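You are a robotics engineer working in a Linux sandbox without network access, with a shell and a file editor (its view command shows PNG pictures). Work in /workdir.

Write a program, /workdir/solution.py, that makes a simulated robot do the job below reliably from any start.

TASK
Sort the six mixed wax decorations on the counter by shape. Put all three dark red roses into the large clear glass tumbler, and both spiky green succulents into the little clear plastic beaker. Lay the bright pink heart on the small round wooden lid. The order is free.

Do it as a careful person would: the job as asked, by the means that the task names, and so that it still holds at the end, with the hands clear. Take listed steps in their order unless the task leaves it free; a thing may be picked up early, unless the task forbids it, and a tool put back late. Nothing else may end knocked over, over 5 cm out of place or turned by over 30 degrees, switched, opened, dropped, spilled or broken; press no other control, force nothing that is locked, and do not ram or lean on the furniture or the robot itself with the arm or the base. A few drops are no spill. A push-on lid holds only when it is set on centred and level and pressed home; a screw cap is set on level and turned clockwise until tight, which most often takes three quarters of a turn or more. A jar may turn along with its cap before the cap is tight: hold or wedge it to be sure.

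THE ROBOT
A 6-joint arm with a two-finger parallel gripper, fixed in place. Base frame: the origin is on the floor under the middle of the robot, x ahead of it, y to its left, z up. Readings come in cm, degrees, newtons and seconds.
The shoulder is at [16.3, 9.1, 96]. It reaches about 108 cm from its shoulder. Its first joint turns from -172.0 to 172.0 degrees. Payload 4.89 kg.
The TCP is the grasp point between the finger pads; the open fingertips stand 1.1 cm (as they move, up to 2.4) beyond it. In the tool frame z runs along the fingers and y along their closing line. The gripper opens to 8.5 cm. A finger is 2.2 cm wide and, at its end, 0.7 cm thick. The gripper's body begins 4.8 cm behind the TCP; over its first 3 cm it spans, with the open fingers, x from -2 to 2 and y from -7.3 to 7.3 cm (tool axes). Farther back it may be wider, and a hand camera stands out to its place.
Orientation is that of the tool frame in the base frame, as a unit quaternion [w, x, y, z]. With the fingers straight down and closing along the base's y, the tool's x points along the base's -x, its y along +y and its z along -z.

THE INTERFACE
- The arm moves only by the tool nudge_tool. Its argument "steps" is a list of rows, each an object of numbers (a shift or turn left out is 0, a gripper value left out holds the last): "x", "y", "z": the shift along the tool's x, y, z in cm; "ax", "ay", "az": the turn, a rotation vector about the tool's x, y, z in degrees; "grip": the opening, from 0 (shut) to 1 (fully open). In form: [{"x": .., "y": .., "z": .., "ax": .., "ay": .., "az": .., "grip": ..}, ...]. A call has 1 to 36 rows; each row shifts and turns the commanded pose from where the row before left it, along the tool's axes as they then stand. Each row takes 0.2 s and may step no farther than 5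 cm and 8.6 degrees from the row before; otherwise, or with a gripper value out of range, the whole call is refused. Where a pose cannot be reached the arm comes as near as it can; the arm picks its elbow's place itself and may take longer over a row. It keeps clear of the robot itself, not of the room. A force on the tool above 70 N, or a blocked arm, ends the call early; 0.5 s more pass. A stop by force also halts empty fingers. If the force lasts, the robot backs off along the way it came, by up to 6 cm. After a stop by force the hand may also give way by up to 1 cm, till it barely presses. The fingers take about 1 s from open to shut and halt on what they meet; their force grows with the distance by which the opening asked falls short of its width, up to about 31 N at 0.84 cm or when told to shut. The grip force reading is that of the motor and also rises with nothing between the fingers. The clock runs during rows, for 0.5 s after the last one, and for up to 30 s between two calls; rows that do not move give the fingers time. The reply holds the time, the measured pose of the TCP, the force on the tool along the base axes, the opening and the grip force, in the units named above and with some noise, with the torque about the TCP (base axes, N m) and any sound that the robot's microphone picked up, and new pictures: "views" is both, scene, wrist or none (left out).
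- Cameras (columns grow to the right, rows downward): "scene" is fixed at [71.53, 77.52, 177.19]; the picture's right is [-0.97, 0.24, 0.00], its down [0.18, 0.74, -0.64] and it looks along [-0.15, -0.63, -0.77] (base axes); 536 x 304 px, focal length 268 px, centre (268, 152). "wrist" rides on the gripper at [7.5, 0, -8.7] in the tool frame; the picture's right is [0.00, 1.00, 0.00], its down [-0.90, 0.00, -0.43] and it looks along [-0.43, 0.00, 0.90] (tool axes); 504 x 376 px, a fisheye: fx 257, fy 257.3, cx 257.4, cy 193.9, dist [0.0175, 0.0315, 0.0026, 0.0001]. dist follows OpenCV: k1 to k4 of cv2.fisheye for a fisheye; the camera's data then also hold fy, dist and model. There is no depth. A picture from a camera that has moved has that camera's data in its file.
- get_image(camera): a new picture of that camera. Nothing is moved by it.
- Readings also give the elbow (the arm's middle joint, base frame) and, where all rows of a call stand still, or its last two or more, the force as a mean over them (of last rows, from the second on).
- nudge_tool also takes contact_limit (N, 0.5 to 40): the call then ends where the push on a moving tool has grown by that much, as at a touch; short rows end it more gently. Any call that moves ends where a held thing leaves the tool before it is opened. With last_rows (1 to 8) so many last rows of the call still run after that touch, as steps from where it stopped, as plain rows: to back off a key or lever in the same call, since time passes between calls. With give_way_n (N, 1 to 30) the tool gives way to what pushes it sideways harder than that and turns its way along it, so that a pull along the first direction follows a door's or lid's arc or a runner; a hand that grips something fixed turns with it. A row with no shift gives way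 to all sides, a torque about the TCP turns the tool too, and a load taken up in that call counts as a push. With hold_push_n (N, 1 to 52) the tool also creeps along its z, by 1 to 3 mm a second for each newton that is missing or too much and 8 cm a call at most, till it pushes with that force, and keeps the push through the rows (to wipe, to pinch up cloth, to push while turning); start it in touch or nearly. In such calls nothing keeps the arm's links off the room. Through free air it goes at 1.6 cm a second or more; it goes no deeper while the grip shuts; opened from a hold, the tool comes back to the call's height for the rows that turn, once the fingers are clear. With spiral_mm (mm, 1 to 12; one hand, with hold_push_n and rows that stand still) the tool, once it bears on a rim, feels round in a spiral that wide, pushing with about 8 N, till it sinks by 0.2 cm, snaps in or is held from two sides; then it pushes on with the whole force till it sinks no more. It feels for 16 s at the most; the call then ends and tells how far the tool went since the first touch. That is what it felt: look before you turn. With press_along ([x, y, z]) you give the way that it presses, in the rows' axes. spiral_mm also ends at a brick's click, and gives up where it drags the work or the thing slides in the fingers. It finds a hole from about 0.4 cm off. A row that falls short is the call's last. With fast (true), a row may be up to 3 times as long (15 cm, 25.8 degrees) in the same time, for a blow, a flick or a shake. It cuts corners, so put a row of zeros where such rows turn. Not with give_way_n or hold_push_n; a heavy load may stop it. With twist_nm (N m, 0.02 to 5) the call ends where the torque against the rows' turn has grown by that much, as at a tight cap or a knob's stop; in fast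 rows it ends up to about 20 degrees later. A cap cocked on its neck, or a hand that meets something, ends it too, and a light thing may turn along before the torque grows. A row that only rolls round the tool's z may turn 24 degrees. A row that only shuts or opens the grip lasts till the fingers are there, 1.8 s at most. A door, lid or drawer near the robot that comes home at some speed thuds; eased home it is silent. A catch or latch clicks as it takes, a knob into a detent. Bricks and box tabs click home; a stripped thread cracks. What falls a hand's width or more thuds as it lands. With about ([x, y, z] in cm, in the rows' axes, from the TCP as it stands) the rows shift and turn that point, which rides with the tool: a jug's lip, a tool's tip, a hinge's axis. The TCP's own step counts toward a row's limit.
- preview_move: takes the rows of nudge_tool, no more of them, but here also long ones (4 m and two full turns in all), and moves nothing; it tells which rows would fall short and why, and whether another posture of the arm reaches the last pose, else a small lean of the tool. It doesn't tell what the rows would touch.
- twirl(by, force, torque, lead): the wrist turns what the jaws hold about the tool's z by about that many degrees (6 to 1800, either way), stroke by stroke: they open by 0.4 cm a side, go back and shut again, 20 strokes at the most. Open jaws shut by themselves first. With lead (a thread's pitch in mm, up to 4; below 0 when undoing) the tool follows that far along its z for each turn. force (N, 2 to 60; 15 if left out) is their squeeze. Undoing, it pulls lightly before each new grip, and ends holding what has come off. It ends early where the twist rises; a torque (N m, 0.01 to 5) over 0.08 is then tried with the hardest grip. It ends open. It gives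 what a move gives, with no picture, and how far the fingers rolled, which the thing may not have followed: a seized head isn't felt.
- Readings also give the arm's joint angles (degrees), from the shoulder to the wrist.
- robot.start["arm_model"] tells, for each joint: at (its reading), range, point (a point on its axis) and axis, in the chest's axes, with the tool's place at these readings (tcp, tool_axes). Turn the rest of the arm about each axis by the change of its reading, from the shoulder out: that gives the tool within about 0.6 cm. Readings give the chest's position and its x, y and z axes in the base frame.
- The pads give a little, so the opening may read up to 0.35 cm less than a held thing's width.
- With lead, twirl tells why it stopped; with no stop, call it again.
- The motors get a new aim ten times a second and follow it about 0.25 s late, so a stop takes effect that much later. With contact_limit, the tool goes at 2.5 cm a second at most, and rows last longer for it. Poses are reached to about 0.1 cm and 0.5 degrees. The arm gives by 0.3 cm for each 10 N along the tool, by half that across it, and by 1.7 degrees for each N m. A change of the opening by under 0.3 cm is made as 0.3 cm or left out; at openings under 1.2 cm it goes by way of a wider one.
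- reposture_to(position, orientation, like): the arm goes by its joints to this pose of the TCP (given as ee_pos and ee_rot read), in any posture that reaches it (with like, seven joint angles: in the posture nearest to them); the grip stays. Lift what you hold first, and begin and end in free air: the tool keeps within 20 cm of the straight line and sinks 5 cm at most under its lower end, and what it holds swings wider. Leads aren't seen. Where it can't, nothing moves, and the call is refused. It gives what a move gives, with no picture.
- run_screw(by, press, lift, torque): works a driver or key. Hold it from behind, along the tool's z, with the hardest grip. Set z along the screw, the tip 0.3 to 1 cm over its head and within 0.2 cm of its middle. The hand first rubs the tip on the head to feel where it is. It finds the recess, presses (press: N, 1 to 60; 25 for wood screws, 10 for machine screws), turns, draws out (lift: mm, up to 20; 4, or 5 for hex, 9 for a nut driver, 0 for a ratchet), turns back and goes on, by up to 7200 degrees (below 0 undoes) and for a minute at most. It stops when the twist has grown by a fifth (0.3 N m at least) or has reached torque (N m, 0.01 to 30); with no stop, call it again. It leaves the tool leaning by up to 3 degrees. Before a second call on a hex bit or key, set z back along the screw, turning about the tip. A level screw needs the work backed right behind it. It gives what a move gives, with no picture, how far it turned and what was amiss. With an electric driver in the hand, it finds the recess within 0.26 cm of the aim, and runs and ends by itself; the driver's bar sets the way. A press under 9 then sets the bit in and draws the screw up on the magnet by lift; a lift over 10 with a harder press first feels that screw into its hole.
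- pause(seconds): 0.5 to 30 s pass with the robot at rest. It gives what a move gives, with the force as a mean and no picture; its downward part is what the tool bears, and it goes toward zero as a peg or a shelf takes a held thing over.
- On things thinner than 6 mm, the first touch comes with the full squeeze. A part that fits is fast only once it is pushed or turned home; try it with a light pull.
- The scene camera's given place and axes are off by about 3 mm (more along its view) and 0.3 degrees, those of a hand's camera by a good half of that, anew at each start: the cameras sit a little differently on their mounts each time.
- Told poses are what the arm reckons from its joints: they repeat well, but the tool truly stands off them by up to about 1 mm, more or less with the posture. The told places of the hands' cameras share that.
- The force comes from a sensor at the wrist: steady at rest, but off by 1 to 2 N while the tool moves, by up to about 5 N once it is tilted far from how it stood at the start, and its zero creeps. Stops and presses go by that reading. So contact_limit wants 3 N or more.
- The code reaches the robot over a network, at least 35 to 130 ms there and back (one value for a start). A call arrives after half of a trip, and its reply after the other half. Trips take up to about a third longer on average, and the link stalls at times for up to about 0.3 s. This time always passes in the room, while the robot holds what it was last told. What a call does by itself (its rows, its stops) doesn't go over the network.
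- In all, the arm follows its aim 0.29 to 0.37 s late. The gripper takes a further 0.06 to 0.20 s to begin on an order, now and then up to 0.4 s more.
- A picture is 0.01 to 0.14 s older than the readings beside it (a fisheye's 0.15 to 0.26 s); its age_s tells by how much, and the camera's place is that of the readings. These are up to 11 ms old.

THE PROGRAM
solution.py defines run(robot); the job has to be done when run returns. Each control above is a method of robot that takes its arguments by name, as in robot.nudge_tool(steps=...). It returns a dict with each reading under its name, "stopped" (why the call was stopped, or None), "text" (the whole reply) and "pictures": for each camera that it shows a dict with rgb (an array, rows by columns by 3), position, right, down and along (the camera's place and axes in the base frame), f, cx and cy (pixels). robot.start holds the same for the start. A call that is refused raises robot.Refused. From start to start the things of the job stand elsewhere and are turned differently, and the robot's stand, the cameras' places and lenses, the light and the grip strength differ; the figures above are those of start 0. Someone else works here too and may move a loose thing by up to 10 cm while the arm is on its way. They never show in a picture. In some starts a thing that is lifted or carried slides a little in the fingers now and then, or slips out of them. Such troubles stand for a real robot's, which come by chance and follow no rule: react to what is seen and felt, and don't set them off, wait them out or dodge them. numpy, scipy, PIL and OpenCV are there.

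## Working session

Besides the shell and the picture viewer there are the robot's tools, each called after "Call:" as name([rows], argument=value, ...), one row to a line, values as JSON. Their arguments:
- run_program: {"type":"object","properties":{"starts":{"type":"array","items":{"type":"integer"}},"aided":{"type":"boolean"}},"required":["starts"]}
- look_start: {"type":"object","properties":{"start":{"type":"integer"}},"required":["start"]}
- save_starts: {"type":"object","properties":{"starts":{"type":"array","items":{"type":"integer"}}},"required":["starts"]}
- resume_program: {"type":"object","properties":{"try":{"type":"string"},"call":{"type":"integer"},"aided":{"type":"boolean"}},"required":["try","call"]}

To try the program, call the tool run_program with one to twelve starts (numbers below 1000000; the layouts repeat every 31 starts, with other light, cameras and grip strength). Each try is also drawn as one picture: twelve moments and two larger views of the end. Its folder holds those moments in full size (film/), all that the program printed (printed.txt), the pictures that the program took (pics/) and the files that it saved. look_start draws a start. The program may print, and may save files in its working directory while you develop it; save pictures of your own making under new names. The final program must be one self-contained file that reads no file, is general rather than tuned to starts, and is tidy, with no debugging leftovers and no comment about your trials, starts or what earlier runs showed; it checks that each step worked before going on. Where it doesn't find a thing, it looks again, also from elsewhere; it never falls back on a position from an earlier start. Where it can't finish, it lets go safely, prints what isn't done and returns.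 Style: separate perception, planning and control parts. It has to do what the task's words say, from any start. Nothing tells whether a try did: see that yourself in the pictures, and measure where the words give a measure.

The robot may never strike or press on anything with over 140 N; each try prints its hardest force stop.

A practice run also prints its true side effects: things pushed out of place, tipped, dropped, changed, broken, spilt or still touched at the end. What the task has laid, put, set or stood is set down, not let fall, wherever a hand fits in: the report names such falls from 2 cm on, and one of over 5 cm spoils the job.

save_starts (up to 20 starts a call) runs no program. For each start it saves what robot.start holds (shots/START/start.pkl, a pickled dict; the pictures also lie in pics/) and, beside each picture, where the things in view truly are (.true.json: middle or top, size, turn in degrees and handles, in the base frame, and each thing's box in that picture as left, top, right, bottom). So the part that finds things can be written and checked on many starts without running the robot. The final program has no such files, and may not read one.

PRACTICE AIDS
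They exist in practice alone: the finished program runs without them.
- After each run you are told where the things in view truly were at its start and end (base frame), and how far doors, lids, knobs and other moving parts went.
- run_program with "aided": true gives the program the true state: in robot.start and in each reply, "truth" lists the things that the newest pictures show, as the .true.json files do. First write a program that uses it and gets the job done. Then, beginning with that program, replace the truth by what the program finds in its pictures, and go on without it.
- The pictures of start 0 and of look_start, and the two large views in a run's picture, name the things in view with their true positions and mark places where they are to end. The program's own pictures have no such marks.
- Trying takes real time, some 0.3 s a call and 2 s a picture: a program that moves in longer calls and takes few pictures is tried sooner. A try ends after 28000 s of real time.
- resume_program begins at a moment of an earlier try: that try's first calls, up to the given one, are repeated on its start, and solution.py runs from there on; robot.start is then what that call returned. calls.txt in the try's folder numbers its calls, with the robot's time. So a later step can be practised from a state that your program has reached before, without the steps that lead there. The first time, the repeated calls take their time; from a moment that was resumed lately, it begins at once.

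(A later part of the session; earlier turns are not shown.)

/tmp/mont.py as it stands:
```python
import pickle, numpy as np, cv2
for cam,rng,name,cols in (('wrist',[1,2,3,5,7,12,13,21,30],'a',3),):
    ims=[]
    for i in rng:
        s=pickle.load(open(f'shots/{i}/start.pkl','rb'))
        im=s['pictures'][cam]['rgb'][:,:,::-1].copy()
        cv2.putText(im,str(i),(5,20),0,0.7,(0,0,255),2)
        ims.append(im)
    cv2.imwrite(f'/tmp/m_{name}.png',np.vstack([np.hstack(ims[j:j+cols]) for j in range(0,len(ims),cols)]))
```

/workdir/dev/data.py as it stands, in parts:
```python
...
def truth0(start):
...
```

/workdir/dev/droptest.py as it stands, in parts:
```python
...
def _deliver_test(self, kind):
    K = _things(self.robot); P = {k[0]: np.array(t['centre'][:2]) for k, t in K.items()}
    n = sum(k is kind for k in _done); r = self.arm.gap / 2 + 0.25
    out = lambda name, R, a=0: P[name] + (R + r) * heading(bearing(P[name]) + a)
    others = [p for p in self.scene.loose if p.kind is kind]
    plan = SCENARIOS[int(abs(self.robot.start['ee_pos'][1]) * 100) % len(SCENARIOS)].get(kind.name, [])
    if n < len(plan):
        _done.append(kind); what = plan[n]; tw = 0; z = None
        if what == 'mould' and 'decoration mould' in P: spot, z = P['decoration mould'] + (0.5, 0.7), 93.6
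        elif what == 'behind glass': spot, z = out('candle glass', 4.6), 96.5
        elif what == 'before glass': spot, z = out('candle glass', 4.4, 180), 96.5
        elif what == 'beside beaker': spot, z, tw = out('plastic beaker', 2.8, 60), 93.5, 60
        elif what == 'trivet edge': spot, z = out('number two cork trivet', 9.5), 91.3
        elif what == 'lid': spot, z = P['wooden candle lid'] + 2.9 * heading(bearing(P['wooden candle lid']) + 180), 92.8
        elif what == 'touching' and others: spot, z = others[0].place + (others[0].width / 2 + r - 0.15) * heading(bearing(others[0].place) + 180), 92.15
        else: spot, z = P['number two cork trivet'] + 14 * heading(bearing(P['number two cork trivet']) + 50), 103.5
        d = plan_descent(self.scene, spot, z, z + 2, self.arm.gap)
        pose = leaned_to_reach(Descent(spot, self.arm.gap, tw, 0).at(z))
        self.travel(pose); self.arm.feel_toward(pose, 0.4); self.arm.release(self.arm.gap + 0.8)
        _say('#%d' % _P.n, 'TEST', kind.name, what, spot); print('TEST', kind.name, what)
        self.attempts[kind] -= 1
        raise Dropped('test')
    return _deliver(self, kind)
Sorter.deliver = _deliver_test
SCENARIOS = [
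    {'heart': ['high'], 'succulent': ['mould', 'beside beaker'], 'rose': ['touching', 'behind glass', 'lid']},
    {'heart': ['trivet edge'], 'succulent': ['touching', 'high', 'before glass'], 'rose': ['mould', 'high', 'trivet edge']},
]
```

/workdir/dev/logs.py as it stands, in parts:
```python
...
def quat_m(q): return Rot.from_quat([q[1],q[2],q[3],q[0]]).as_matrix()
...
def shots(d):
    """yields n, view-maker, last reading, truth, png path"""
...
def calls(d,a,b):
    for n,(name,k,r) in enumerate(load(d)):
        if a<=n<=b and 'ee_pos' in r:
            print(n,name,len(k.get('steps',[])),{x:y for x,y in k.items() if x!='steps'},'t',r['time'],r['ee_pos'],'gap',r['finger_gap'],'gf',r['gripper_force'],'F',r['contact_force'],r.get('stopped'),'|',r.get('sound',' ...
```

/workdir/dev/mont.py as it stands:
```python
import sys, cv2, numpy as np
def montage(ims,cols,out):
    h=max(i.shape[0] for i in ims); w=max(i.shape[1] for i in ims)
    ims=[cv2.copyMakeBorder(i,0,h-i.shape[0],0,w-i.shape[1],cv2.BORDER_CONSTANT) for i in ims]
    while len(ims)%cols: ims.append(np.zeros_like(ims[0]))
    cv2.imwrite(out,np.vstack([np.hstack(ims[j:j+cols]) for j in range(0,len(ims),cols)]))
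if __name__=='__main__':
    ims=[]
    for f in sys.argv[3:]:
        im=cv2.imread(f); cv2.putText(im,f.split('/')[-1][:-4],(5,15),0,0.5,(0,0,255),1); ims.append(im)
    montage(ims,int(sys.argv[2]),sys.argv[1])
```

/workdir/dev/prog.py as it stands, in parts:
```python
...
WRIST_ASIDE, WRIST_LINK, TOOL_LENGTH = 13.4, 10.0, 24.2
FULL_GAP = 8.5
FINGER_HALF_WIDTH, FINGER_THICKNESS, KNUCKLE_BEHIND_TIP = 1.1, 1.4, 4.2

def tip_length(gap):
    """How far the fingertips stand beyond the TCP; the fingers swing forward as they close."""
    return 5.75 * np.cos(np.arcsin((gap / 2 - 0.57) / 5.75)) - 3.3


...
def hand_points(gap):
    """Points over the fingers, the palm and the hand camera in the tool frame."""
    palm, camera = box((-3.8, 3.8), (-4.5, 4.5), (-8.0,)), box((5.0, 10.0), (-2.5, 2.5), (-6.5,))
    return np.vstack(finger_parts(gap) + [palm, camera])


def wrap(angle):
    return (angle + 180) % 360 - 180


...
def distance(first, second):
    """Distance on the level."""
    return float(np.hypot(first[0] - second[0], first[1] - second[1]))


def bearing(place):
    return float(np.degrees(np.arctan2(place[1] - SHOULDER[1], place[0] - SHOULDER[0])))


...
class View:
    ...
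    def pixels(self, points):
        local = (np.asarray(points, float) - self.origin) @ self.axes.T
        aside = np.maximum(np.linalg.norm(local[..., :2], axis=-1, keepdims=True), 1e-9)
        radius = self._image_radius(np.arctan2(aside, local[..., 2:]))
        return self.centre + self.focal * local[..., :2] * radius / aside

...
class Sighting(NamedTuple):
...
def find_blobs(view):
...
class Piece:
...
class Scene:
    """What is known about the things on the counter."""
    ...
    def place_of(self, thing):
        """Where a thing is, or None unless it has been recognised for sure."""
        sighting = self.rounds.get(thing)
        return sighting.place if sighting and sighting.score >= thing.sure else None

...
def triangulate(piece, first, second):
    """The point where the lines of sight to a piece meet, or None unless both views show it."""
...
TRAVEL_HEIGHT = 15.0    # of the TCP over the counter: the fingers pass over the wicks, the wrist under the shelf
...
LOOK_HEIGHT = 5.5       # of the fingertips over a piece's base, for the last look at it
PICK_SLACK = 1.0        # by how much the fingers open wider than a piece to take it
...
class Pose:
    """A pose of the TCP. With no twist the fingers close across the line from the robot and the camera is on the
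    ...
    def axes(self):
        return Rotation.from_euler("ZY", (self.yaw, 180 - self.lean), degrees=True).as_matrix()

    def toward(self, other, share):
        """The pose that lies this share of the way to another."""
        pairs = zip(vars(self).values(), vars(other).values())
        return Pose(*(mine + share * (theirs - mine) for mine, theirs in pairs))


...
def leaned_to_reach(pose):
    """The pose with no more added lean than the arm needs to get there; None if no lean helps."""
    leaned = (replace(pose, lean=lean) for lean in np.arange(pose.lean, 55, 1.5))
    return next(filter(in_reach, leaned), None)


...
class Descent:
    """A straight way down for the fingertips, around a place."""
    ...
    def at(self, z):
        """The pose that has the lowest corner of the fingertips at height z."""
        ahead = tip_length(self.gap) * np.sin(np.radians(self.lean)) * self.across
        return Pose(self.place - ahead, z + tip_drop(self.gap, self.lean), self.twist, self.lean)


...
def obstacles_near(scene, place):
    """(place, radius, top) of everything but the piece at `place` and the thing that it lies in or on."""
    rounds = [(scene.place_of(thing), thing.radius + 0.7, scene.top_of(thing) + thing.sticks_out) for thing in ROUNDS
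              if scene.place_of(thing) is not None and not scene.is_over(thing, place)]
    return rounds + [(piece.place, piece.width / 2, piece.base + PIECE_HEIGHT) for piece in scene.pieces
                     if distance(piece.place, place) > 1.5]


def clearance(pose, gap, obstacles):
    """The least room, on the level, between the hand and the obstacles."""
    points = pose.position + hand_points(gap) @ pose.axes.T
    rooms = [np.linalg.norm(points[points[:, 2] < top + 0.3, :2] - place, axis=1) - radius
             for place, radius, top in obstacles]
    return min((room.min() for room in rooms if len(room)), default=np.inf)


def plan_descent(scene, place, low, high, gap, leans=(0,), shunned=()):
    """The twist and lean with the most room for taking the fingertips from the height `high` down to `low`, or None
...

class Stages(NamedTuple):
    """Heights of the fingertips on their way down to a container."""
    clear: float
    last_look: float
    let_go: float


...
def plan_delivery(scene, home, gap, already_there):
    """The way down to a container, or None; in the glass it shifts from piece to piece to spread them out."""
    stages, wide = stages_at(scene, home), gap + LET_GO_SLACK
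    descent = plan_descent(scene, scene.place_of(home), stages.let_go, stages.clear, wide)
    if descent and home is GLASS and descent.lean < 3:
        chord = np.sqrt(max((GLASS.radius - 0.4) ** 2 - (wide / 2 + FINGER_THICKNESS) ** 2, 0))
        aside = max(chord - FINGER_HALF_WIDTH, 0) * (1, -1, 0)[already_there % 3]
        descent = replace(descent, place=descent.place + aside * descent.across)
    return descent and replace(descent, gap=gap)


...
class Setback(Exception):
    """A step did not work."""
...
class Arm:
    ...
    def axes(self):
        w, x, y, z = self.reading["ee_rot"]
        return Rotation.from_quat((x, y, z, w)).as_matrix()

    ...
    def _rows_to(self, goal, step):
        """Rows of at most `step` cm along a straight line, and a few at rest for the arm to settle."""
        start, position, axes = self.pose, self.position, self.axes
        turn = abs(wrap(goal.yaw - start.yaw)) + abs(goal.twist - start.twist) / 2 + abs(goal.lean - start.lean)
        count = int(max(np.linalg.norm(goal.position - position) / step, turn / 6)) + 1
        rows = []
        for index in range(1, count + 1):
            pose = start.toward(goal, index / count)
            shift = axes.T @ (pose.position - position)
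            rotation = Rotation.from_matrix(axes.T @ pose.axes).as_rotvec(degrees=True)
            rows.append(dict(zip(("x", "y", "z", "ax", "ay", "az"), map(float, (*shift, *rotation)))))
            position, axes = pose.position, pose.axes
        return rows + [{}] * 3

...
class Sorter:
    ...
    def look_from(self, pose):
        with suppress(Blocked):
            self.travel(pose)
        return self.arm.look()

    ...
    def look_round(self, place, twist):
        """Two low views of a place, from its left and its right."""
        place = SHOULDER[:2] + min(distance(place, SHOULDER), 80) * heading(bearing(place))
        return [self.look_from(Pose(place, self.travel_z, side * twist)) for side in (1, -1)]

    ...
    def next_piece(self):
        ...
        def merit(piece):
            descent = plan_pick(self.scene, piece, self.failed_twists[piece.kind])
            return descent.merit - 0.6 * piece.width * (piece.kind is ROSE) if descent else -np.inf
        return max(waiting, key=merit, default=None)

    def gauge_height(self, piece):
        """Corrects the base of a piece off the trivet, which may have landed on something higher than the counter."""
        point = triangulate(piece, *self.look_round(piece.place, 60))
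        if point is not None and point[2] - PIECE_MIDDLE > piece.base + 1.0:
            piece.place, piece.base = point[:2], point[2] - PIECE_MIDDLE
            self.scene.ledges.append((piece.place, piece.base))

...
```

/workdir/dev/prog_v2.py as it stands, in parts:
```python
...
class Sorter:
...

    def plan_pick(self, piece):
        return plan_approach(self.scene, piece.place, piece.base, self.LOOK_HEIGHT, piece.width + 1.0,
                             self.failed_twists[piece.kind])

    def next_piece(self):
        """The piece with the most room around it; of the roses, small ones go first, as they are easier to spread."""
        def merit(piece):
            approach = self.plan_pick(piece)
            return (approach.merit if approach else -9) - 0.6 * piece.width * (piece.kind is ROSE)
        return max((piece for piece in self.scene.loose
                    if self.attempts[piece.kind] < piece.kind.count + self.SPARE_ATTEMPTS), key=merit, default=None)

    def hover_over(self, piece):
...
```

```bash
cd /workdir; cp dev/prog.py dev/prog_v4.py; python3 - <<'E'
p='/workdir/dev/prog.py'; s=open(p).read()
def rep(a,b):
    global s
    assert s.count(a)==1,(s.count(a),a); s=s.replace(a,b)
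rep('''FULL_GAP = 8.5
''','''HAND_CAMERA = np.array([7.5, 0.0, -8.7])    # in the tool frame
FULL_GAP = 8.5
''')
a=s.index('def clearance(pose, gap, obstacles):'); b=s.index('class Stages(NamedTuple):')
s=s[:a]+'''def clearance(points, obstacles):
    """The least room, on the level, between some points and the obstacles."""
    rooms = [np.linalg.norm(points[points[:, 2] < top + 0.3, :2] - place, axis=1) - radius
             for place, radius, top in obstacles]
    return min((room.min() for room in rooms if len(room)), default=np.inf)


def descents(scene, place, low, high, gap, twists, leans):
    """The ways within reach for taking the fingertips from the height `high` down to `low`, rated by their room."""
    obstacles = obstacles_near(scene, place)
    for twist, lean in product(twists, leans):
        top = leaned_to_reach(Pose(place, high + tip_length(gap), twist, lean))
        if top is None or leaned_to_reach(replace(top, z=scene.counter + TRAVEL_HEIGHT)) is None:
            continue
        descent = Descent(place, gap, twist, top.lean)
        room = clearance(descent.at(low).locate(hand_points(gap)), obstacles)
        yield replace(descent, merit=min(room, 1.2) + 2 * min(room - 0.3, 0) - 0.003 * abs(twist) - 0.05 * abs(top.lean))


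def best_descent(options):
    return max(options, key=lambda descent: descent.merit, default=None)


def plan_pick(scene, piece, shunned):
    """The way down to a piece, with a free view of it and none of the `shunned` twists if that can be had;
    None if the piece is out of reach."""
    obstacles, high = obstacles_near(scene, piece.place), piece.base + LOOK_HEIGHT

    def rated(descent):
        line_of_sight = np.linspace(descent.at(high).locate(HAND_CAMERA), np.append(piece.place, piece.base), 20)
        hidden = max(piece.width / 2 - clearance(line_of_sight, obstacles), 0)
        failures = sum(abs(wrap(2 * (descent.twist - failed))) < 70 for failed in shunned)
        return replace(descent, merit=descent.merit - 0.5 * hidden - failures)

    return best_descent(map(rated, descents(scene, piece.place, piece.base, high, piece.width + PICK_SLACK,
                                            range(-170, 151, 10), (0, 15, -15))))


'''+s[b:]
rep('''    descent = plan_descent(scene, scene.place_of(home), stages.let_go, stages.clear, wide)
''','''    descent = best_descent(descents(scene, scene.place_of(home), stages.let_go, stages.clear, wide,
                                    range(-90, 91, 10), (0,)))
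''')
rep('''    def toward(self, other, share):''','''    def locate(self, points):
        """Points of the tool frame in the base frame."""
        return self.position + points @ self.axes.T

    def toward(self, other, share):''')
rep('''    def gauge_height(self, piece):
        """Corrects the base of a piece off the trivet, which may have landed on something higher than the counter."""
        point = triangulate(piece, *self.look_round(piece.place, 60))
''','''    def plan_pick(self, piece):
        descent = plan_pick(self.scene, piece, self.failed_twists[piece.kind])
        if descent is None:
            raise Setback(f"a {piece.kind.name} lies out of reach")
        return descent

    def gauge_height(self, piece):
        """Corrects the base of a piece off the trivet, which may have landed on something higher than the counter."""
        over = Pose(piece.place, self.travel_z, self.plan_pick(piece).twist)
        views = [self.look_from(replace(over, place=over.locate((0, aside, 0))[:2])) for aside in (-5, 5)]
        point = triangulate(piece, *views)
''')
rep('''            descent = plan_pick(self.scene, piece, self.failed_twists[piece.kind])
            if descent is None:
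                raise Setback(f"a {piece.kind.name} lies out of reach")
            pose = descent.at''','''            descent = self.plan_pick(piece)
            pose = descent.at''')
open(p,'w').write(s)
E
awk 'length>120{print FILENAME": "FNR}' dev/prog.py; cat dev/build.sh; sed -n 1,30p dev/data.py
```

```text
dev/prog.py: 551
#!/bin/bash
# build.sh dev|final
cd /workdir
if [ "$1" = final ]; then cp dev/prog.py solution.py; else cat dev/prog.py dev/wrap.py > solution.py; fi
python3 -m py_compile solution.py && rm -rf __pycache__ && echo built $1
import pickle, glob, json, numpy as np
def truth0(start):
    T={}
    for i in (start%31,start%31+31):
        for c in ('scene','wrist'):
            try:
                for t in json.load(open(f'/workdir/shots/{i}/pics/000_{c}.true.json'))['things']:
                    if 'size' in t and t['centre'][2]<120: T[(t['name'],tuple(t['size']))]=t
            except FileNotFoundError: pass
    return T
def views(pattern='/workdir/runs/009_start*'):
    for d in sorted(glob.glob(pattern),key=lambda s:int(s.split('start')[-1])):
        st=int(d.split('start')[-1]); L=pickle.load(open(d+'/log.pkl','rb'))
        K=truth0(st)
        for tag,r in L:
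            for t in r.get('truth') or []:
                if 'size' in t and t['centre'][2]<120 and t['name'] not in [k[0] for k in K if k[0]!='wax rose' and k[0]!='wax succulent']: K.setdefault((t['name'],tuple(t['size'])),t)
        for tag,r in L:
            for t in r.get('truth') or []:
                if 'size' in t and t['centre'][2]<120: K[(t['name'],tuple(t['size']))]=t
            if 'wrist' in r.get('pictures',{}): yield st,tag,r,list(K.values())
```

```bash
cd /workdir; python3 - <<'E'
p='/workdir/dev/prog.py'; s=open(p).read()
def rep(a,b):
    global s
    assert s.count(a)==1,(s.count(a),a); s=s.replace(a,b)
rep('''        yield replace(descent, merit=min(room, 1.2) + 2 * min(room - 0.3, 0) - 0.003 * abs(twist) - 0.05 * abs(top.lean))
''','''        awkwardness = 0.003 * abs(twist) + 0.05 * abs(top.lean)
        yield replace(descent, merit=min(room, 1.2) + 2 * min(room - 0.3, 0) - awkwardness)
''')
rep('''        turn = abs(wrap(goal.yaw - start.yaw)) + abs(goal.twist - start.twist) / 2 + abs(goal.lean - start.lean)
''','''        turn = (abs(bearing(goal.place) - bearing(start.place)) + abs(goal.twist - start.twist)
                + abs(goal.lean - start.lean))
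''')
open(p,'w').write(s)
E
cat > dev/t21.py <<'E'
import sys,time; sys.path.insert(0,'/workdir/dev')
import numpy as np, data, prog, prog_v4
N={'candle glass':'GLASS','plastic beaker':'BEAKER','wooden candle lid':'LID','number two cork trivet':'TRIVET'}
def scene(m,st):
    S=m.Scene(91.0)
    for (name,size),t in data.truth0(st).items():
        c=np.array(t['centre'][:2])
        if name in N: S.rounds[getattr(m,N[name])]=m.Sighting(1.0,c)
        elif 'tin' in name: S.rounds[m.WICK_TIN]=m.Sighting(1.0,c)
        elif name.startswith('wax ') and name[4:] in('rose','succulent','heart'):
            S.pieces.append(m.Piece(getattr(m,name[4:].upper()),c,92.0,max(size[:2]) if 'heart' not in name else 2.5,-1,20))
    return S
ch=0;tot=0;T=0
for st in range(31):
    A,B=scene(prog,st),scene(prog_v4,st)
    for a,b in zip(A.pieces,B.pieces):
        t=time.time(); x=prog.plan_pick(A,a,()); T+=time.time()-t
        y=prog_v4.plan_pick(B,b,()); tot+=1
        if (x.twist,x.lean)!=(y.twist,y.lean): ch+=1; print(st,a.kind.name,x.twist,x.lean,round(x.merit,2),'was',y.twist,y.lean,round(y.merit,2))
print(ch,tot,T/tot)
E
python3 dev/t21.py
```

```text
0 186 0.05029512861723541
```

```bash
cd /workdir; python3 - <<'E'
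p='/workdir/dev/droptest.py'; s=open(p).read()
s=s.replace("        d = plan_descent(self.scene, spot, z, z + 2, self.arm.gap)\n","")
s=s.replace("        elif what == 'trivet edge'","""        elif what == 'behind beaker': spot, z, tw = out('plastic beaker', 2.8, 0), 93.5, 0
        elif what == 'beside glass': spot, z, tw = out('candle glass', 4.6, 70), 96.5, 70
        elif what == 'trivet edge'""")
s=s[:s.index('SCENARIOS = [')]+'''SCENARIOS = [
    {'succulent': ['mould', 'beside beaker'], 'rose': ['behind glass']},
    {'heart': ['behind beaker'], 'succulent': ['beside glass'], 'rose': ['mould', 'behind beaker']},
]
'''
open(p,'w').write(s)
E
cat dev/prog.py dev/wrap.py dev/droptest.py > solution.py; python3 -m py_compile solution.py; rm -rf __pycache__
```

```text
(no output)
```

Call:
run_program(starts=[25,26,29,27,0,1,14,24], aided=true)

```text
start 25: the program ran to its end; ended at 602 s after 296 calls; force stops 0; side effects: none; picture: runs/017_start25/film.png
truly, at the start (base frame, cm): wax rose middle [50.4, 20.0, 93.0], turned -90.0 degrees; candle glass middle [62.5, -14.5, 95.6], turned -121.0 degrees; wax rose middle [56.2, 19.3, 93.0], turned -55.0 degrees; wax rose middle [57.9, 24.3, 92.9], turned -89.0 degrees; wax succulent middle [53.7, 14.4, 93.2], turned -90.0 degrees; plastic beaker middle [63.6, 1.4, 94.2], turned 124.0 degrees; wax succulent middle [61.5, 17.9, 93.1], turned -100.0 degrees; wax heart middle [53.7, 25.6, 92.7], turned -90.0 degrees; wooden candle lid middle [67.7, 44.4, 91.7], turned -19.0 degrees; decoration mould middle [76.2, -12.4, 92.1], turned -78.0 degrees
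truly, at the end (base frame, cm): candle glass middle [62.5, -14.5, 95.6], turned -121.0 degrees; wax succulent middle [63.7, 0.6, 94.9], turned 73.0 degrees; plastic beaker middle [63.6, 1.4, 94.2], turned 123.0 degrees; wax succulent middle [63.6, 1.8, 92.5], turned -114.0 degrees; wax heart middle [67.4, 44.0, 93.2], turned -64.0 degrees; wooden candle lid middle [67.7, 44.4, 91.7], turned -19.0 degrees; number two cork trivet middle [56.9, 20.0, 91.5], turned -90.0 degrees
truly, parts that move: left wax counter cupboard door turns from 0 (shut) to 94 (open) degrees: 0 at the start, 0 to 0 on the way, 0 at the end; top wax counter drawer slides from 0 (shut) to 475 (open) mm: 0 at the start, 0 to 0 on the way, 0 at the end; second wax counter drawer slides from 0 (shut) to 475 (open) mm: 0 at the start, 0 to 0 on the way, 0 at the end
TEST succulent mould
Setback: test.
TEST succulent beside beaker
Setback: test.
Setback: the piece slipped out of the fingers.
TEST rose behind glass
Setback: test.
All six decorations are sorted.

start 26: the program ran to its end; ended at 1503 s after 690 calls; force stops 0; side effects: none; picture: runs/017_start26/film.png
truly, at the start (base frame, cm): wax rose middle [55.0, 24.5, 93.0], turned 13.0 degrees; candle glass middle [60.5, -15.8, 95.6], turned -148.0 degrees; wax rose middle [60.8, 24.5, 93.0], turned 32.0 degrees; wax rose middle [68.1, 28.6, 92.9], turned 96.0 degrees; wax succulent middle [60.2, 19.0, 93.2], turned 152.0 degrees; plastic beaker middle [81.4, 11.8, 94.2], turned 78.0 degrees; wax succulent middle [66.9, 20.4, 93.1], turned 17.0 degrees; wax heart middle [57.1, 29.1, 92.7], turned -9.0 degrees; wooden candle lid middle [61.2, 41.5, 91.7], turned 109.0 degrees
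truly, at the end (base frame, cm): candle glass middle [60.5, -15.8, 95.6], turned -148.0 degrees; wax succulent middle [81.1, 11.7, 92.6], turned 116.0 degrees; plastic beaker middle [81.2, 11.8, 94.2], turned 77.0 degrees; wax succulent middle [81.2, 12.2, 94.9], turned 157.0 degrees; wax heart middle [61.4, 41.5, 93.2], turned 0.0 degrees; wooden candle lid middle [61.2, 41.5, 91.7], turned 109.0 degrees; number two cork trivet middle [62.1, 25.0, 91.5], turned -90.0 degrees
truly, parts that move: left wax counter cupboard door turns from 0 (shut) to 94 (open) degrees: 0 at the start, 0 to 0 on the way, 0 at the end; top wax counter drawer slides from 0 (shut) to 475 (open) mm: 0 at the start, 0 to 0 on the way, 0 at the end
TEST succulent mould
Setback: test.
TEST succulent beside beaker
Setback: test.
Setback: the piece slipped out of the fingers.
TEST rose behind glass
Setback: test.
Setback: a rose is no longer where it was.
Setback: a rose is no longer where it was.
Setback: a rose is no longer where it was.
Setback: a rose is no longer where it was.
Setback: a rose is no longer where it was.
Setback: a rose is no longer where it was.
Setback: a rose is no longer where it was.
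Setback: a rose is no longer where it was.
Not done: 1 of 3 rose(s) not known to be at the glass.
Not done: 1 of 2 succulent(s) not known to be at the beaker.

start 29: the program ran to its end; ended at 862 s after 426 calls; force stops 0; side effects: none; picture: runs/017_start29/film.png
truly, at the start (base frame, cm): wax rose middle [64.6, 37.0, 93.0], turned -179.0 degrees; candle glass middle [77.2, 1.4, 95.6], turned -157.0 degrees; wax rose middle [74.7, 28.0, 93.0], turned 80.0 degrees; wax rose middle [73.2, 38.0, 92.9], turned -90.0 degrees; wax succulent middle [68.2, 31.5, 93.2], turned -99.0 degrees; plastic beaker middle [63.0, 15.6, 94.2], turned 84.0 degrees; wax succulent middle [75.3, 33.4, 93.1], turned 110.0 degrees; wax heart middle [69.3, 39.2, 92.7], turned -3.0 degrees; wooden candle lid middle [57.5, 52.7, 91.7], turned -127.0 degrees
truly, at the end (base frame, cm): wax rose middle [75.4, 1.4, 93.4], turned -133.0 degrees; candle glass middle [77.2, 1.3, 95.6], turned -157.0 degrees; wax rose middle [83.1, 1.6, 91.9], turned -90.0 degrees; wax succulent middle [62.8, 15.4, 94.9], turned -18.0 degrees; plastic beaker middle [63.0, 15.5, 94.2], turned 85.0 degrees; wax succulent middle [63.0, 15.2, 92.5], turned 56.0 degrees; wax heart middle [57.3, 53.0, 93.2], turned 25.0 degrees; wooden candle lid middle [57.5, 52.7, 91.7], turned -127.0 degrees; decoration mould middle [89.3, 0.0, 92.1], turned -78.0 degrees; candle wick middle [95.3, 22.0, 97.3], turned -90.0 degrees; candle wick middle [93.7, 23.4, 97.3], turned 30.0 degrees; candle wick middle [96.9, 23.6, 97.3], turned -50.0 degrees; wick tin middle [95.3, 23.6, 94.0], turned -90.0 degrees; candle wick middle [95.2, 25.2, 97.3], turned -10.0 degrees; number two cork trivet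 middle [70.0, 32.4, 91.5], turned -90.0 degrees; kitchen roll middle [106.3, -26.4, 102.5], turned -90.0 degrees
truly, parts that move: top wax counter drawer slides from 0 (shut) to 475 (open) mm: 0 at the start, 0 to 0 on the way, 0 at the end; second wax counter drawer slides from 0 (shut) to 475 (open) mm: 0 at the start, 0 to 0 on the way, 0 at the end
Setback: a succulent is no longer where it was.
Setback: the piece slipped out of the fingers.
Setback: the piece slipped out of the fingers.
TEST rose behind glass
Setback: test.
Setback: the hand met something over a rose.
Setback: a rose is no longer where it was.
Setback: a rose is no longer where it was.
Setback: the hand met something over a rose.
Setback: a rose is no longer where it was.
Setback: a rose is no longer where it was.
Setback: a rose is no longer where it was.
Setback: a rose is no longer where it was.
Not done: 1 of 3 rose(s) not known to be at the glass.

start 27: the program ran to its end; ended at 557 s after 290 calls; force stops 0; side effects: none; picture: runs/017_start27/film.png
truly, at the start (base frame, cm): wax rose middle [70.4, 19.8, 93.0], turned 82.0 degrees; candle glass middle [59.7, -23.8, 95.6], turned -142.0 degrees; wax rose middle [73.2, 15.1, 93.0], turned -90.0 degrees; wax rose middle [67.1, 27.6, 92.9], turned 6.0 degrees; wax succulent middle [66.8, 15.1, 93.2], turned -90.0 degrees; plastic beaker middle [76.2, -14.1, 94.2], turned -125.0 degrees; wax succulent middle [76.5, 20.7, 93.1], turned -90.0 degrees; wax heart middle [63.4, 22.2, 92.7], turned 48.0 degrees; wooden candle lid middle [60.5, 48.0, 91.7], turned -169.0 degrees
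truly, at the end (base frame, cm): wax rose middle [57.8, -23.0, 93.5], turned 64.0 degrees; candle glass middle [59.7, -23.8, 95.6], turned -142.0 degrees; wax succulent middle [76.2, -14.4, 94.9], turned 56.0 degrees; plastic beaker middle [76.2, -14.4, 94.2], turned -126.0 degrees; wax heart middle [60.8, 48.3, 93.2], turned 65.0 degrees; wooden candle lid middle [60.5, 48.0, 91.7], turned -169.0 degrees; number two cork trivet middle [70.0, 20.7, 91.5], turned -90.0 degrees
TEST succulent mould
Setback: test.
TEST succulent beside beaker
Setback: test.
TEST rose behind glass
Setback: test.
Setback: a rose is no longer where it was.
All six decorations are sorted.

start 0: the program ran to its end; ended at 799 s after 385 calls; force stops 0; side effects: none; picture: runs/017_start0/film.png
truly, at the start (base frame, cm): wax rose middle [51.7, 25.8, 93.0], turned -1.0 degrees; candle glass middle [60.0, 5.8, 95.6], turned 169.0 degrees; wax rose middle [52.8, 18.8, 93.0], turned -98.0 degrees; wax rose middle [58.1, 30.6, 92.9], turned 126.0 degrees; wax succulent middle [57.3, 24.7, 93.2], turned -97.0 degrees; plastic beaker middle [83.1, 8.9, 94.2], turned -72.0 degrees; wax succulent middle [58.0, 18.9, 93.1], turned 140.0 degrees; wax heart middle [51.5, 31.0, 92.7], turned 162.0 degrees; wooden candle lid middle [77.9, 47.6, 91.7], turned 13.0 degrees
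truly, at the end (base frame, cm): candle glass middle [60.0, 5.8, 95.6], turned 169.0 degrees; wax succulent middle [82.9, 9.1, 92.6], turned -100.0 degrees; plastic beaker middle [83.0, 8.9, 94.2], turned -74.0 degrees; wax succulent middle [83.0, 9.0, 94.9], turned 23.0 degrees; wax heart middle [77.6, 47.2, 93.2], turned -34.0 degrees; wooden candle lid middle [77.9, 47.6, 91.7], turned 13.0 degrees; number two cork trivet middle [56.0, 24.9, 91.5], turned -90.0 degrees
truly, parts that move: left wax counter cupboard door turns from 0 (shut) to 94 (open) degrees: 0 at the start, 0 to 0 on the way, 0 at the end
TEST heart behind beaker
Setback: test.
TEST succulent beside glass
Setback: test.
Setback: a heart is no longer where it was.
TEST rose mould
Setback: test.
TEST rose behind beaker
Setback: test.
Setback: the fingers closed on nothing.
All six decorations are sorted.

start 1: the program ran to its end; ended at 824 s after 428 calls; force stops 0; side effects: none; picture: runs/017_start1/film.png
truly, at the start (base frame, cm): wax rose middle [59.5, 37.5, 93.0], turned 58.0 degrees; candle glass middle [68.5, 0.7, 95.6], turned -2.0 degrees; wax rose middle [64.1, 24.4, 93.0], turned -90.0 degrees; wax rose middle [54.1, 31.1, 92.9], turned 57.0 degrees; wax succulent middle [57.7, 24.4, 93.2], turned -90.0 degrees; plastic beaker middle [54.4, -3.5, 94.2], turned -156.0 degrees; wax succulent middle [64.6, 28.8, 93.1], turned 98.0 degrees; wax heart middle [58.5, 28.8, 92.7], turned -2.0 degrees; wooden candle lid middle [68.8, 53.9, 91.7], turned -17.0 degrees
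truly, at the end (base frame, cm): candle glass middle [68.5, 0.7, 95.6], turned -2.0 degrees; wax rose middle [69.2, 2.0, 93.5], turned 21.0 degrees; wax succulent middle [54.4, -4.1, 94.9], turned 76.0 degrees; plastic beaker middle [54.0, -4.2, 94.2], turned -156.0 degrees; wax succulent middle [53.8, -3.9, 92.5], turned 53.0 degrees; wax heart middle [58.8, -4.5, 91.7], turned -23.0 degrees; wooden candle lid middle [68.8, 53.9, 91.7], turned -17.0 degrees; number two cork trivet middle [60.9, 30.0, 91.5], turned -90.0 degrees
truly, parts that move: left wax counter cupboard door turns from 0 (shut) to 94 (open) degrees: 0 at the start, 0 to 0 on the way, 0 at the end
TEST succulent beside glass
Setback: test.
TEST heart behind beaker
Setback: test.
Setback: a heart is no longer where it was.
Setback: a heart is no longer where it was.
Setback: a heart is no longer where it was.
Setback: a heart is no longer where it was.
Setback: a heart is no longer where it was.
Setback: a heart is no longer where it was.
Setback: a heart is no longer where it was.
Setback: a heart is no longer where it was.
TEST rose mould
Setback: test.
TEST rose behind beaker
Setback: test.
Setback: the fingertips did not reach the surface beside a rose.
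Not done: 1 of 1 heart(s) not known to be at the lid.

start 14: the program ran to its end; ended at 735 s after 367 calls; force stops 0; side effects: none; picture: runs/017_start14/film.png
truly, at the start (base frame, cm): wax rose middle [64.8, 1.8, 93.0], turned 98.0 degrees; candle glass middle [56.0, -22.3, 95.6], turned -153.0 degrees; wax rose middle [68.2, -4.4, 93.0], turned -90.0 degrees; wax rose middle [68.2, 6.8, 92.9], turned -90.0 degrees; wax succulent middle [61.8, -4.4, 93.2], turned -90.0 degrees; plastic beaker middle [71.7, -20.3, 94.2], turned 73.0 degrees; wax succulent middle [71.2, 2.3, 93.1], turned 77.0 degrees; wax heart middle [59.9, 2.8, 92.7], turned -138.0 degrees; wooden candle lid middle [67.7, 26.6, 91.7], turned -31.0 degrees; number two cork trivet middle [65.0, 1.2, 91.5], turned -90.0 degrees
truly, at the end (base frame, cm): candle glass middle [56.0, -22.3, 95.6], turned -153.0 degrees; wax succulent middle [71.4, -20.0, 94.9], turned 96.0 degrees; plastic beaker middle [71.6, -20.5, 94.2], turned 73.0 degrees; wax succulent middle [71.6, -20.8, 92.5], turned 70.0 degrees; wax heart middle [67.0, 26.4, 93.4], turned 154.0 degrees; wooden candle lid middle [67.7, 26.6, 91.7], turned -31.0 degrees; number two cork trivet middle [65.0, 1.2, 91.5], turned -90.0 degrees; candle wick middle [88.7, 18.4, 97.3], turned 30.0 degrees; candle wick middle [90.2, 20.2, 97.3], turned -10.0 degrees; candle wick middle [90.3, 17.0, 97.3], turned -90.0 degrees; soy wax slab middle [80.3, 46.8, 96.4], turned -93.0 degrees; candle wick middle [91.9, 18.6, 97.3], turned -50.0 degrees; wick tin middle [90.3, 18.6, 94.0], turned -90.0 degrees
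truly, parts that move: right wax counter cupboard door turns from 0 (shut) to 94 (open) degrees: 0 at the start, 0 to 0 on the way, 0 at the end
Setback: the fingers closed on nothing.
TEST succulent beside glass
Setback: test.
TEST heart behind beaker
Setback: test.
TEST rose mould
Setback: test.
Setback: the piece slipped out of the fingers.
TEST rose behind beaker
Setback: test.
Setback: a succulent is no longer where it was.
All six decorations are sorted.

start 24: the program ran to its end; ended at 612 s after 299 calls; force stops 0; side effects: none; picture: runs/017_start24/film.png
truly, at the start (base frame, cm): wax rose middle [63.5, 20.2, 93.0], turned -90.0 degrees; candle glass middle [82.1, 4.2, 95.6], turned -111.0 degrees; wax rose middle [71.7, 17.7, 93.0], turned -18.0 degrees; wax rose middle [69.5, 24.1, 92.9], turned -134.0 degrees; wax succulent middle [66.8, 14.6, 93.2], turned -90.0 degrees; plastic beaker middle [60.9, -13.2, 94.2], turned 137.0 degrees; wax succulent middle [76.5, 20.2, 93.1], turned -90.0 degrees; wax heart middle [63.8, 24.5, 92.7], turned 82.0 degrees; wooden candle lid middle [65.8, 38.0, 91.7], turned -153.0 degrees
truly, at the end (base frame, cm): candle glass middle [82.1, 4.2, 95.6], turned -111.0 degrees; wax succulent middle [61.0, -12.7, 94.9], turned 72.0 degrees; plastic beaker middle [60.8, -13.3, 94.2], turned 137.0 degrees; wax succulent middle [60.6, -13.6, 92.5], turned -136.0 degrees; wax heart middle [65.4, 38.0, 93.2], turned -126.0 degrees; wooden candle lid middle [65.8, 38.0, 91.7], turned -153.0 degrees; number two cork trivet middle [70.0, 20.2, 91.5], turned -90.0 degrees
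truly, parts that move: left wax counter cupboard door turns from 0 (shut) to 94 (open) degrees: 0 at the start, 0 to 0 on the way, 0 at the end; right wax counter cupboard door turns from 0 (shut) to 94 (open) degrees: 0 at the start, 0 to 0 on the way, 0 at the end
TEST succulent beside glass
Setback: test.
TEST heart behind beaker
Setback: test.
TEST rose mould
Setback: test.
TEST rose behind beaker
Setback: test.
All six decorations are sorted.
```

```bash
cd /workdir; cat > dev/t20.py <<'E'
import sys,re; sys.path.insert(0,'/workdir/dev')
import logs,cv2,numpy as np,prog
from mont import montage
ims=[]
run=sys.argv[1]
for a in sys.argv[2:]:
    s,n=map(int,a.split(':'))
    d=glob=f'/workdir/runs/{run}_start{s}'
    _,mk,last,tr,f=[x for x in logs.shots(d) if x[0]<=n][-1]; v=mk(); im=cv2.imread(f)
    for b in prog.find_blobs(v):
        p=v.pixels(v.origin+b.ray*10).astype(int); cv2.circle(im,tuple(map(int,p)),int(b.angle*v.focal[0]/2),(0,255,255) if b.whole else (255,0,255),1)
    ax=logs.quat_m(last['ee_rot']); cl=ax[:,1]; yaw=np.degrees(np.arctan2(-cl[0],cl[1]))
    cv2.putText(im,f'{s} #{_}',(5,15),0,0.5,(0,0,255),1); ims.append(im)
    print(s,_,last['ee_pos'],'tw %.0f'%prog.wrap(yaw-prog.bearing(last['ee_pos'])),np.round(v.origin,1),[(t['name'][:12],t['centre']) for t in tr if prog.distance(t['centre'],last['ee_pos'])<9])
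montage(ims,3,'/tmp/m.png')
E
for s in 26 29 1; do echo == $s; grep -E "TEST|pick RAISED|deliver RAISED|triangulate|gauge" runs/017_start$s/trace.txt | cut -c1-120 | head -22; done
```

```text
== 26
#53 TEST succulent mould [81.9 -6.7]
#67 triangulate [82.04 -6.88 93.79]
#67 gauge_height [82.04 -6.88] 93.09
#83 TEST succulent beside beaker [83.08 16.16]
#121 triangulate [82.97 16.04 91.64]
#121 gauge_height [82.81 16.47] 90.98
#140 deliver RAISED Dropped('the piece slipped out of the fingers')
#199 TEST rose behind glass [ 66.21 -17.46]
#295 triangulate [ 67.18 -17.79  91.54]
#295 gauge_height [ 66.34 -17.67] 90.98
#299 pick RAISED Setback('a rose is no longer where it was')
#345 triangulate [ 67.49 -17.9   90.67]
#345 gauge_height [ 66.34 -17.65] 90.98
#349 pick RAISED Setback('a rose is no longer where it was')
#395 triangulate [ 67.31 -17.69  91.15]
#395 gauge_height [ 66.35 -17.64] 90.98
#399 pick RAISED Setback('a rose is no longer where it was')
#445 triangulate [ 67.25 -18.15  90.6 ]
#445 gauge_height [ 66.32 -17.69] 90.98
#449 pick RAISED Setback('a rose is no longer where it was')
#495 triangulate [ 67.33 -17.78  91.07]
#495 gauge_height [ 66.34 -17.66] 90.98
== 29
#16 pick RAISED Setback('a succulent is no longer where it was')
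#128 triangulate [62.72 19.92 91.68]
#128 gauge_height [62.72 20.26] 90.94
#170 TEST rose behind glass [83.16  1.52]
#240 triangulate [77.75  3.38 93.03]
#240 gauge_height [77.75  3.38] 92.33
#243 pick RAISED Setback('the hand met something over a rose')
#263 triangulate None
#263 gauge_height [82.99  1.69] 90.94
#267 pick RAISED Setback('a rose is no longer where it was')
#287 triangulate None
#287 gauge_height [82.98  1.71] 90.94
#291 pick RAISED Setback('a rose is no longer where it was')
#311 triangulate [77.75  3.32 92.95]
#311 gauge_height [77.75  3.32] 92.25
#314 pick RAISED Setback('the hand met something over a rose')
#334 triangulate None
#334 gauge_height [83.    1.72] 90.94
#338 pick RAISED Setback('a rose is no longer where it was')
#358 triangulate None
#358 gauge_height [82.99  1.7 ] 90.94
#362 pick RAISED Setback('a rose is no longer where it was')
== 1
#27 TEST succulent beside glass [70.67  6.88]
#52 TEST heart behind beaker [58.66 -3.81]
#89 triangulate [70.57  6.71 91.68]
#89 gauge_height [70.82  6.83] 90.97
#117 triangulate [59.42 -4.05 90.74]
#117 gauge_height [58.95 -3.82] 90.97
#121 pick RAISED Setback('a heart is no longer where it was')
#135 triangulate [59.49 -4.13 90.97]
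#135 gauge_height [58.96 -3.83] 90.97
#139 pick RAISED Setback('a heart is no longer where it was')
#153 triangulate [59.39 -3.95 91.24]
#153 gauge_height [58.95 -3.83] 90.97
#157 pick RAISED Setback('a heart is no longer where it was')
#171 triangulate [59.39 -4.03 90.7 ]
#171 gauge_height [58.96 -3.84] 90.97
#175 pick RAISED Setback('a heart is no longer where it was')
#189 triangulate [59.39 -4.07 90.74]
#189 gauge_height [58.98 -3.83] 90.97
#193 pick RAISED Setback('a heart is no longer where it was')
#207 triangulate [59.5  -4.12 91.07]
#207 gauge_height [58.94 -3.82] 90.97
#211 pick RAISED Setback('a heart is no longer where it was')
```

```bash
cd /workdir; python3 dev/t20.py 017 26:299 29:240 29:267 1:117 1:121 26:142; python3 - <<'E'
import sys; sys.path.insert(0,'/workdir/dev')
import logs
logs.calls('/workdir/runs/017_start26',134,141)
logs.calls('/workdir/runs/017_start29',241,244)
E
grep -E "^#1(3[3-9]|4[0-9]) " runs/017_start26/trace.txt | cut -c1-170
```

```text
26 299 [66.93, -17.85, 99.07] tw 0 [ 62.  -16.3 109.5] [('wax rose', [58.7, -15.4, 93.5]), ('candle glass', [60.5, -15.8, 95.6]), ('wax rose', [61.7, -16.1, 93.3]), ('wax rose', [66.4, -17.6, 91.9])]
29 240 [82.92, 6.72, 105.92] tw -0 [ 75.6   6.2 114.7] [('candle glass', [77.2, 1.4, 95.6]), ('wax rose', [77.6, 3.5, 93.4]), ('wax rose', [83.1, 1.6, 91.9])]
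29 267 [83.53, 1.75, 99.05] tw -0 [ 78.6   1.7 109.4] [('wax rose', [75.4, 1.4, 93.4]), ('candle glass', [77.2, 1.3, 95.6]), ('wax rose', [77.6, 3.4, 93.4]), ('wax rose', [83.1, 1.6, 91.9]), ('decoration m', [89.3, 0.0, 92.1])]
1 117 [59.32, 1.16, 106.0] tw 0 [ 51.9   1.3 114.7] [('wax succulen', [54.7, -3.3, 94.9]), ('plastic beak', [54.3, -3.4, 94.2]), ('wax succulen', [54.1, -3.1, 92.5]), ('wax heart', [58.7, -4.2, 91.7])]
1 121 [58.94, -3.81, 98.87] tw 0 [ 51.5  -3.  107.6] [('wax succulen', [54.7, -3.3, 94.9]), ('plastic beak', [54.3, -3.4, 94.2]), ('wax succulen', [54.1, -3.1, 92.5]), ('wax heart', [58.7, -4.2, 91.7])]
26 130 [83.04, 16.0, 98.66] tw -120 [ 85.7  23.2 107.4] [('wax succulen', [81.3, 11.7, 92.6]), ('plastic beak', [81.4, 11.8, 94.2]), ('wax succulen', [83.0, 16.1, 92.2])]
134 nudge_tool 4 {} t 265.3 [83.02, 16.01, 93.43] gap 4.25 gf 0.1 F [-0.2, 0.4, 0.0] None | 
135 nudge_tool 1 {} t 266.4 [83.02, 16.01, 93.43] gap 3.53 gf 0.0 F [0.1, 0.3, -0.1] None | 
136 nudge_tool 1 {} t 267.9 [83.02, 16.01, 93.44] gap 3.24 gf 0.1 F [-0.1, 0.2, 0.3] None | 
137 nudge_tool 1 {} t 269.4 [83.03, 16.01, 93.45] gap 3.13 gf 17.5 F [-0.1, 0.4, 0.5] None | 
138 nudge_tool 7 {} t 271.4 [83.0, 16.02, 105.91] gap 3.13 gf 17.5 F [0.1, -0.3, -0.2] None | 
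139 nudge_tool 24 {} t 277.0 [81.29, 11.75, 105.9] gap 2.84 gf 0.0 F [-0.3, 0.7, 0.2] stopped in row 24: the held thing left the tool; the commanded pose is now the measured one | 
140 nudge_tool 1 {} t 278.5 [81.29, 11.76, 105.9] gap 2.56 gf 0.0 F [-0.3, 0.8, 0.3] None | 
141 nudge_tool 1 {} t 280.1 [81.29, 11.76, 105.9] gap 8.53 gf 0.1 F [-0.3, 0.8, 0.0] None | 
241 nudge_tool 5 {} t 464.5 [77.69, 3.36, 105.95] gap 3.29 gf 0.1 F [1.0, 1.3, 0.4] None | 
242 nudge_tool 1 {} t 465.4 [77.69, 3.36, 105.95] gap 3.29 gf 0.0 F [0.9, 1.1, 0.0] None | 
243 nudge_tool 9 {'contact_limit': 3.0} t 467.8 [77.74, 3.38, 102.41] gap 3.04 gf 0.4 F [0.2, 2.2, 1.1] stopped in row 5: the force on the tool changed by as much as was asked; the commanded pose now lies on the row's line, as far along as the tool got | 
244 nudge_tool 4 {} t 469.3 [77.76, 3.36, 105.86] gap 3.04 gf 0.1 F [0.8, 0.5, -0.1] None | 
#133 feel_toward True goal z 92.02 t 263.8 at [83.01 16.01 93.22] tw -120 ln 0 gap 4.25 gf 0.1 F [0.2, -0.2, 0.8]
#135 set_gap 3.49 -> 3.53 0.0 Fz -0.1
#136 set_gap 3.18 -> 3.24 0.1 Fz 0.3
#137 set_gap 2.87 -> 3.13 17.5 Fz 0.5
#137 pick succulent counter 90.98 tip 91.08 t 269.4 at [83.03 16.01 93.45] tw -120 ln -0 gap 3.13 gf 17.5 F [-0.03, 0.23, 0.23]
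#140 set_gap 2.56 -> 2.56 0.0 Fz 0.3
#140 deliver RAISED Dropped('the piece slipped out of the fingers')
#141 set_gap 8.5 -> 8.53 0.1 Fz 0.0
#144 look_at [62.14 24.4 ] {'glass': (0.15, [57.5, -8.9]), 'beaker': (0.89, [81.1, 11.3]), 'lid': (0.77, [61.1, 41.3]), 'trivet': (0.97, [61.9, 24.9]), 'wick tin': (0.87,
#146 look_at [71.7   2.39] {'glass': (0.86, [60.5, -15.8]), 'beaker': (0.92, [81.3, 12.0]), 'lid': (0.77, [61.1, 41.3]), 'trivet': (0.97, [61.9, 24.9]), 'wick tin': (0.87
#148 look_at [52.57 46.41] {'glass': (0.86, [60.5, -15.8]), 'beaker': (0.92, [81.3, 12.0]), 'lid': (0.77, [61.3, 41.4]), 'trivet': (0.97, [61.9, 24.9]), 'wick tin': (0.87
```

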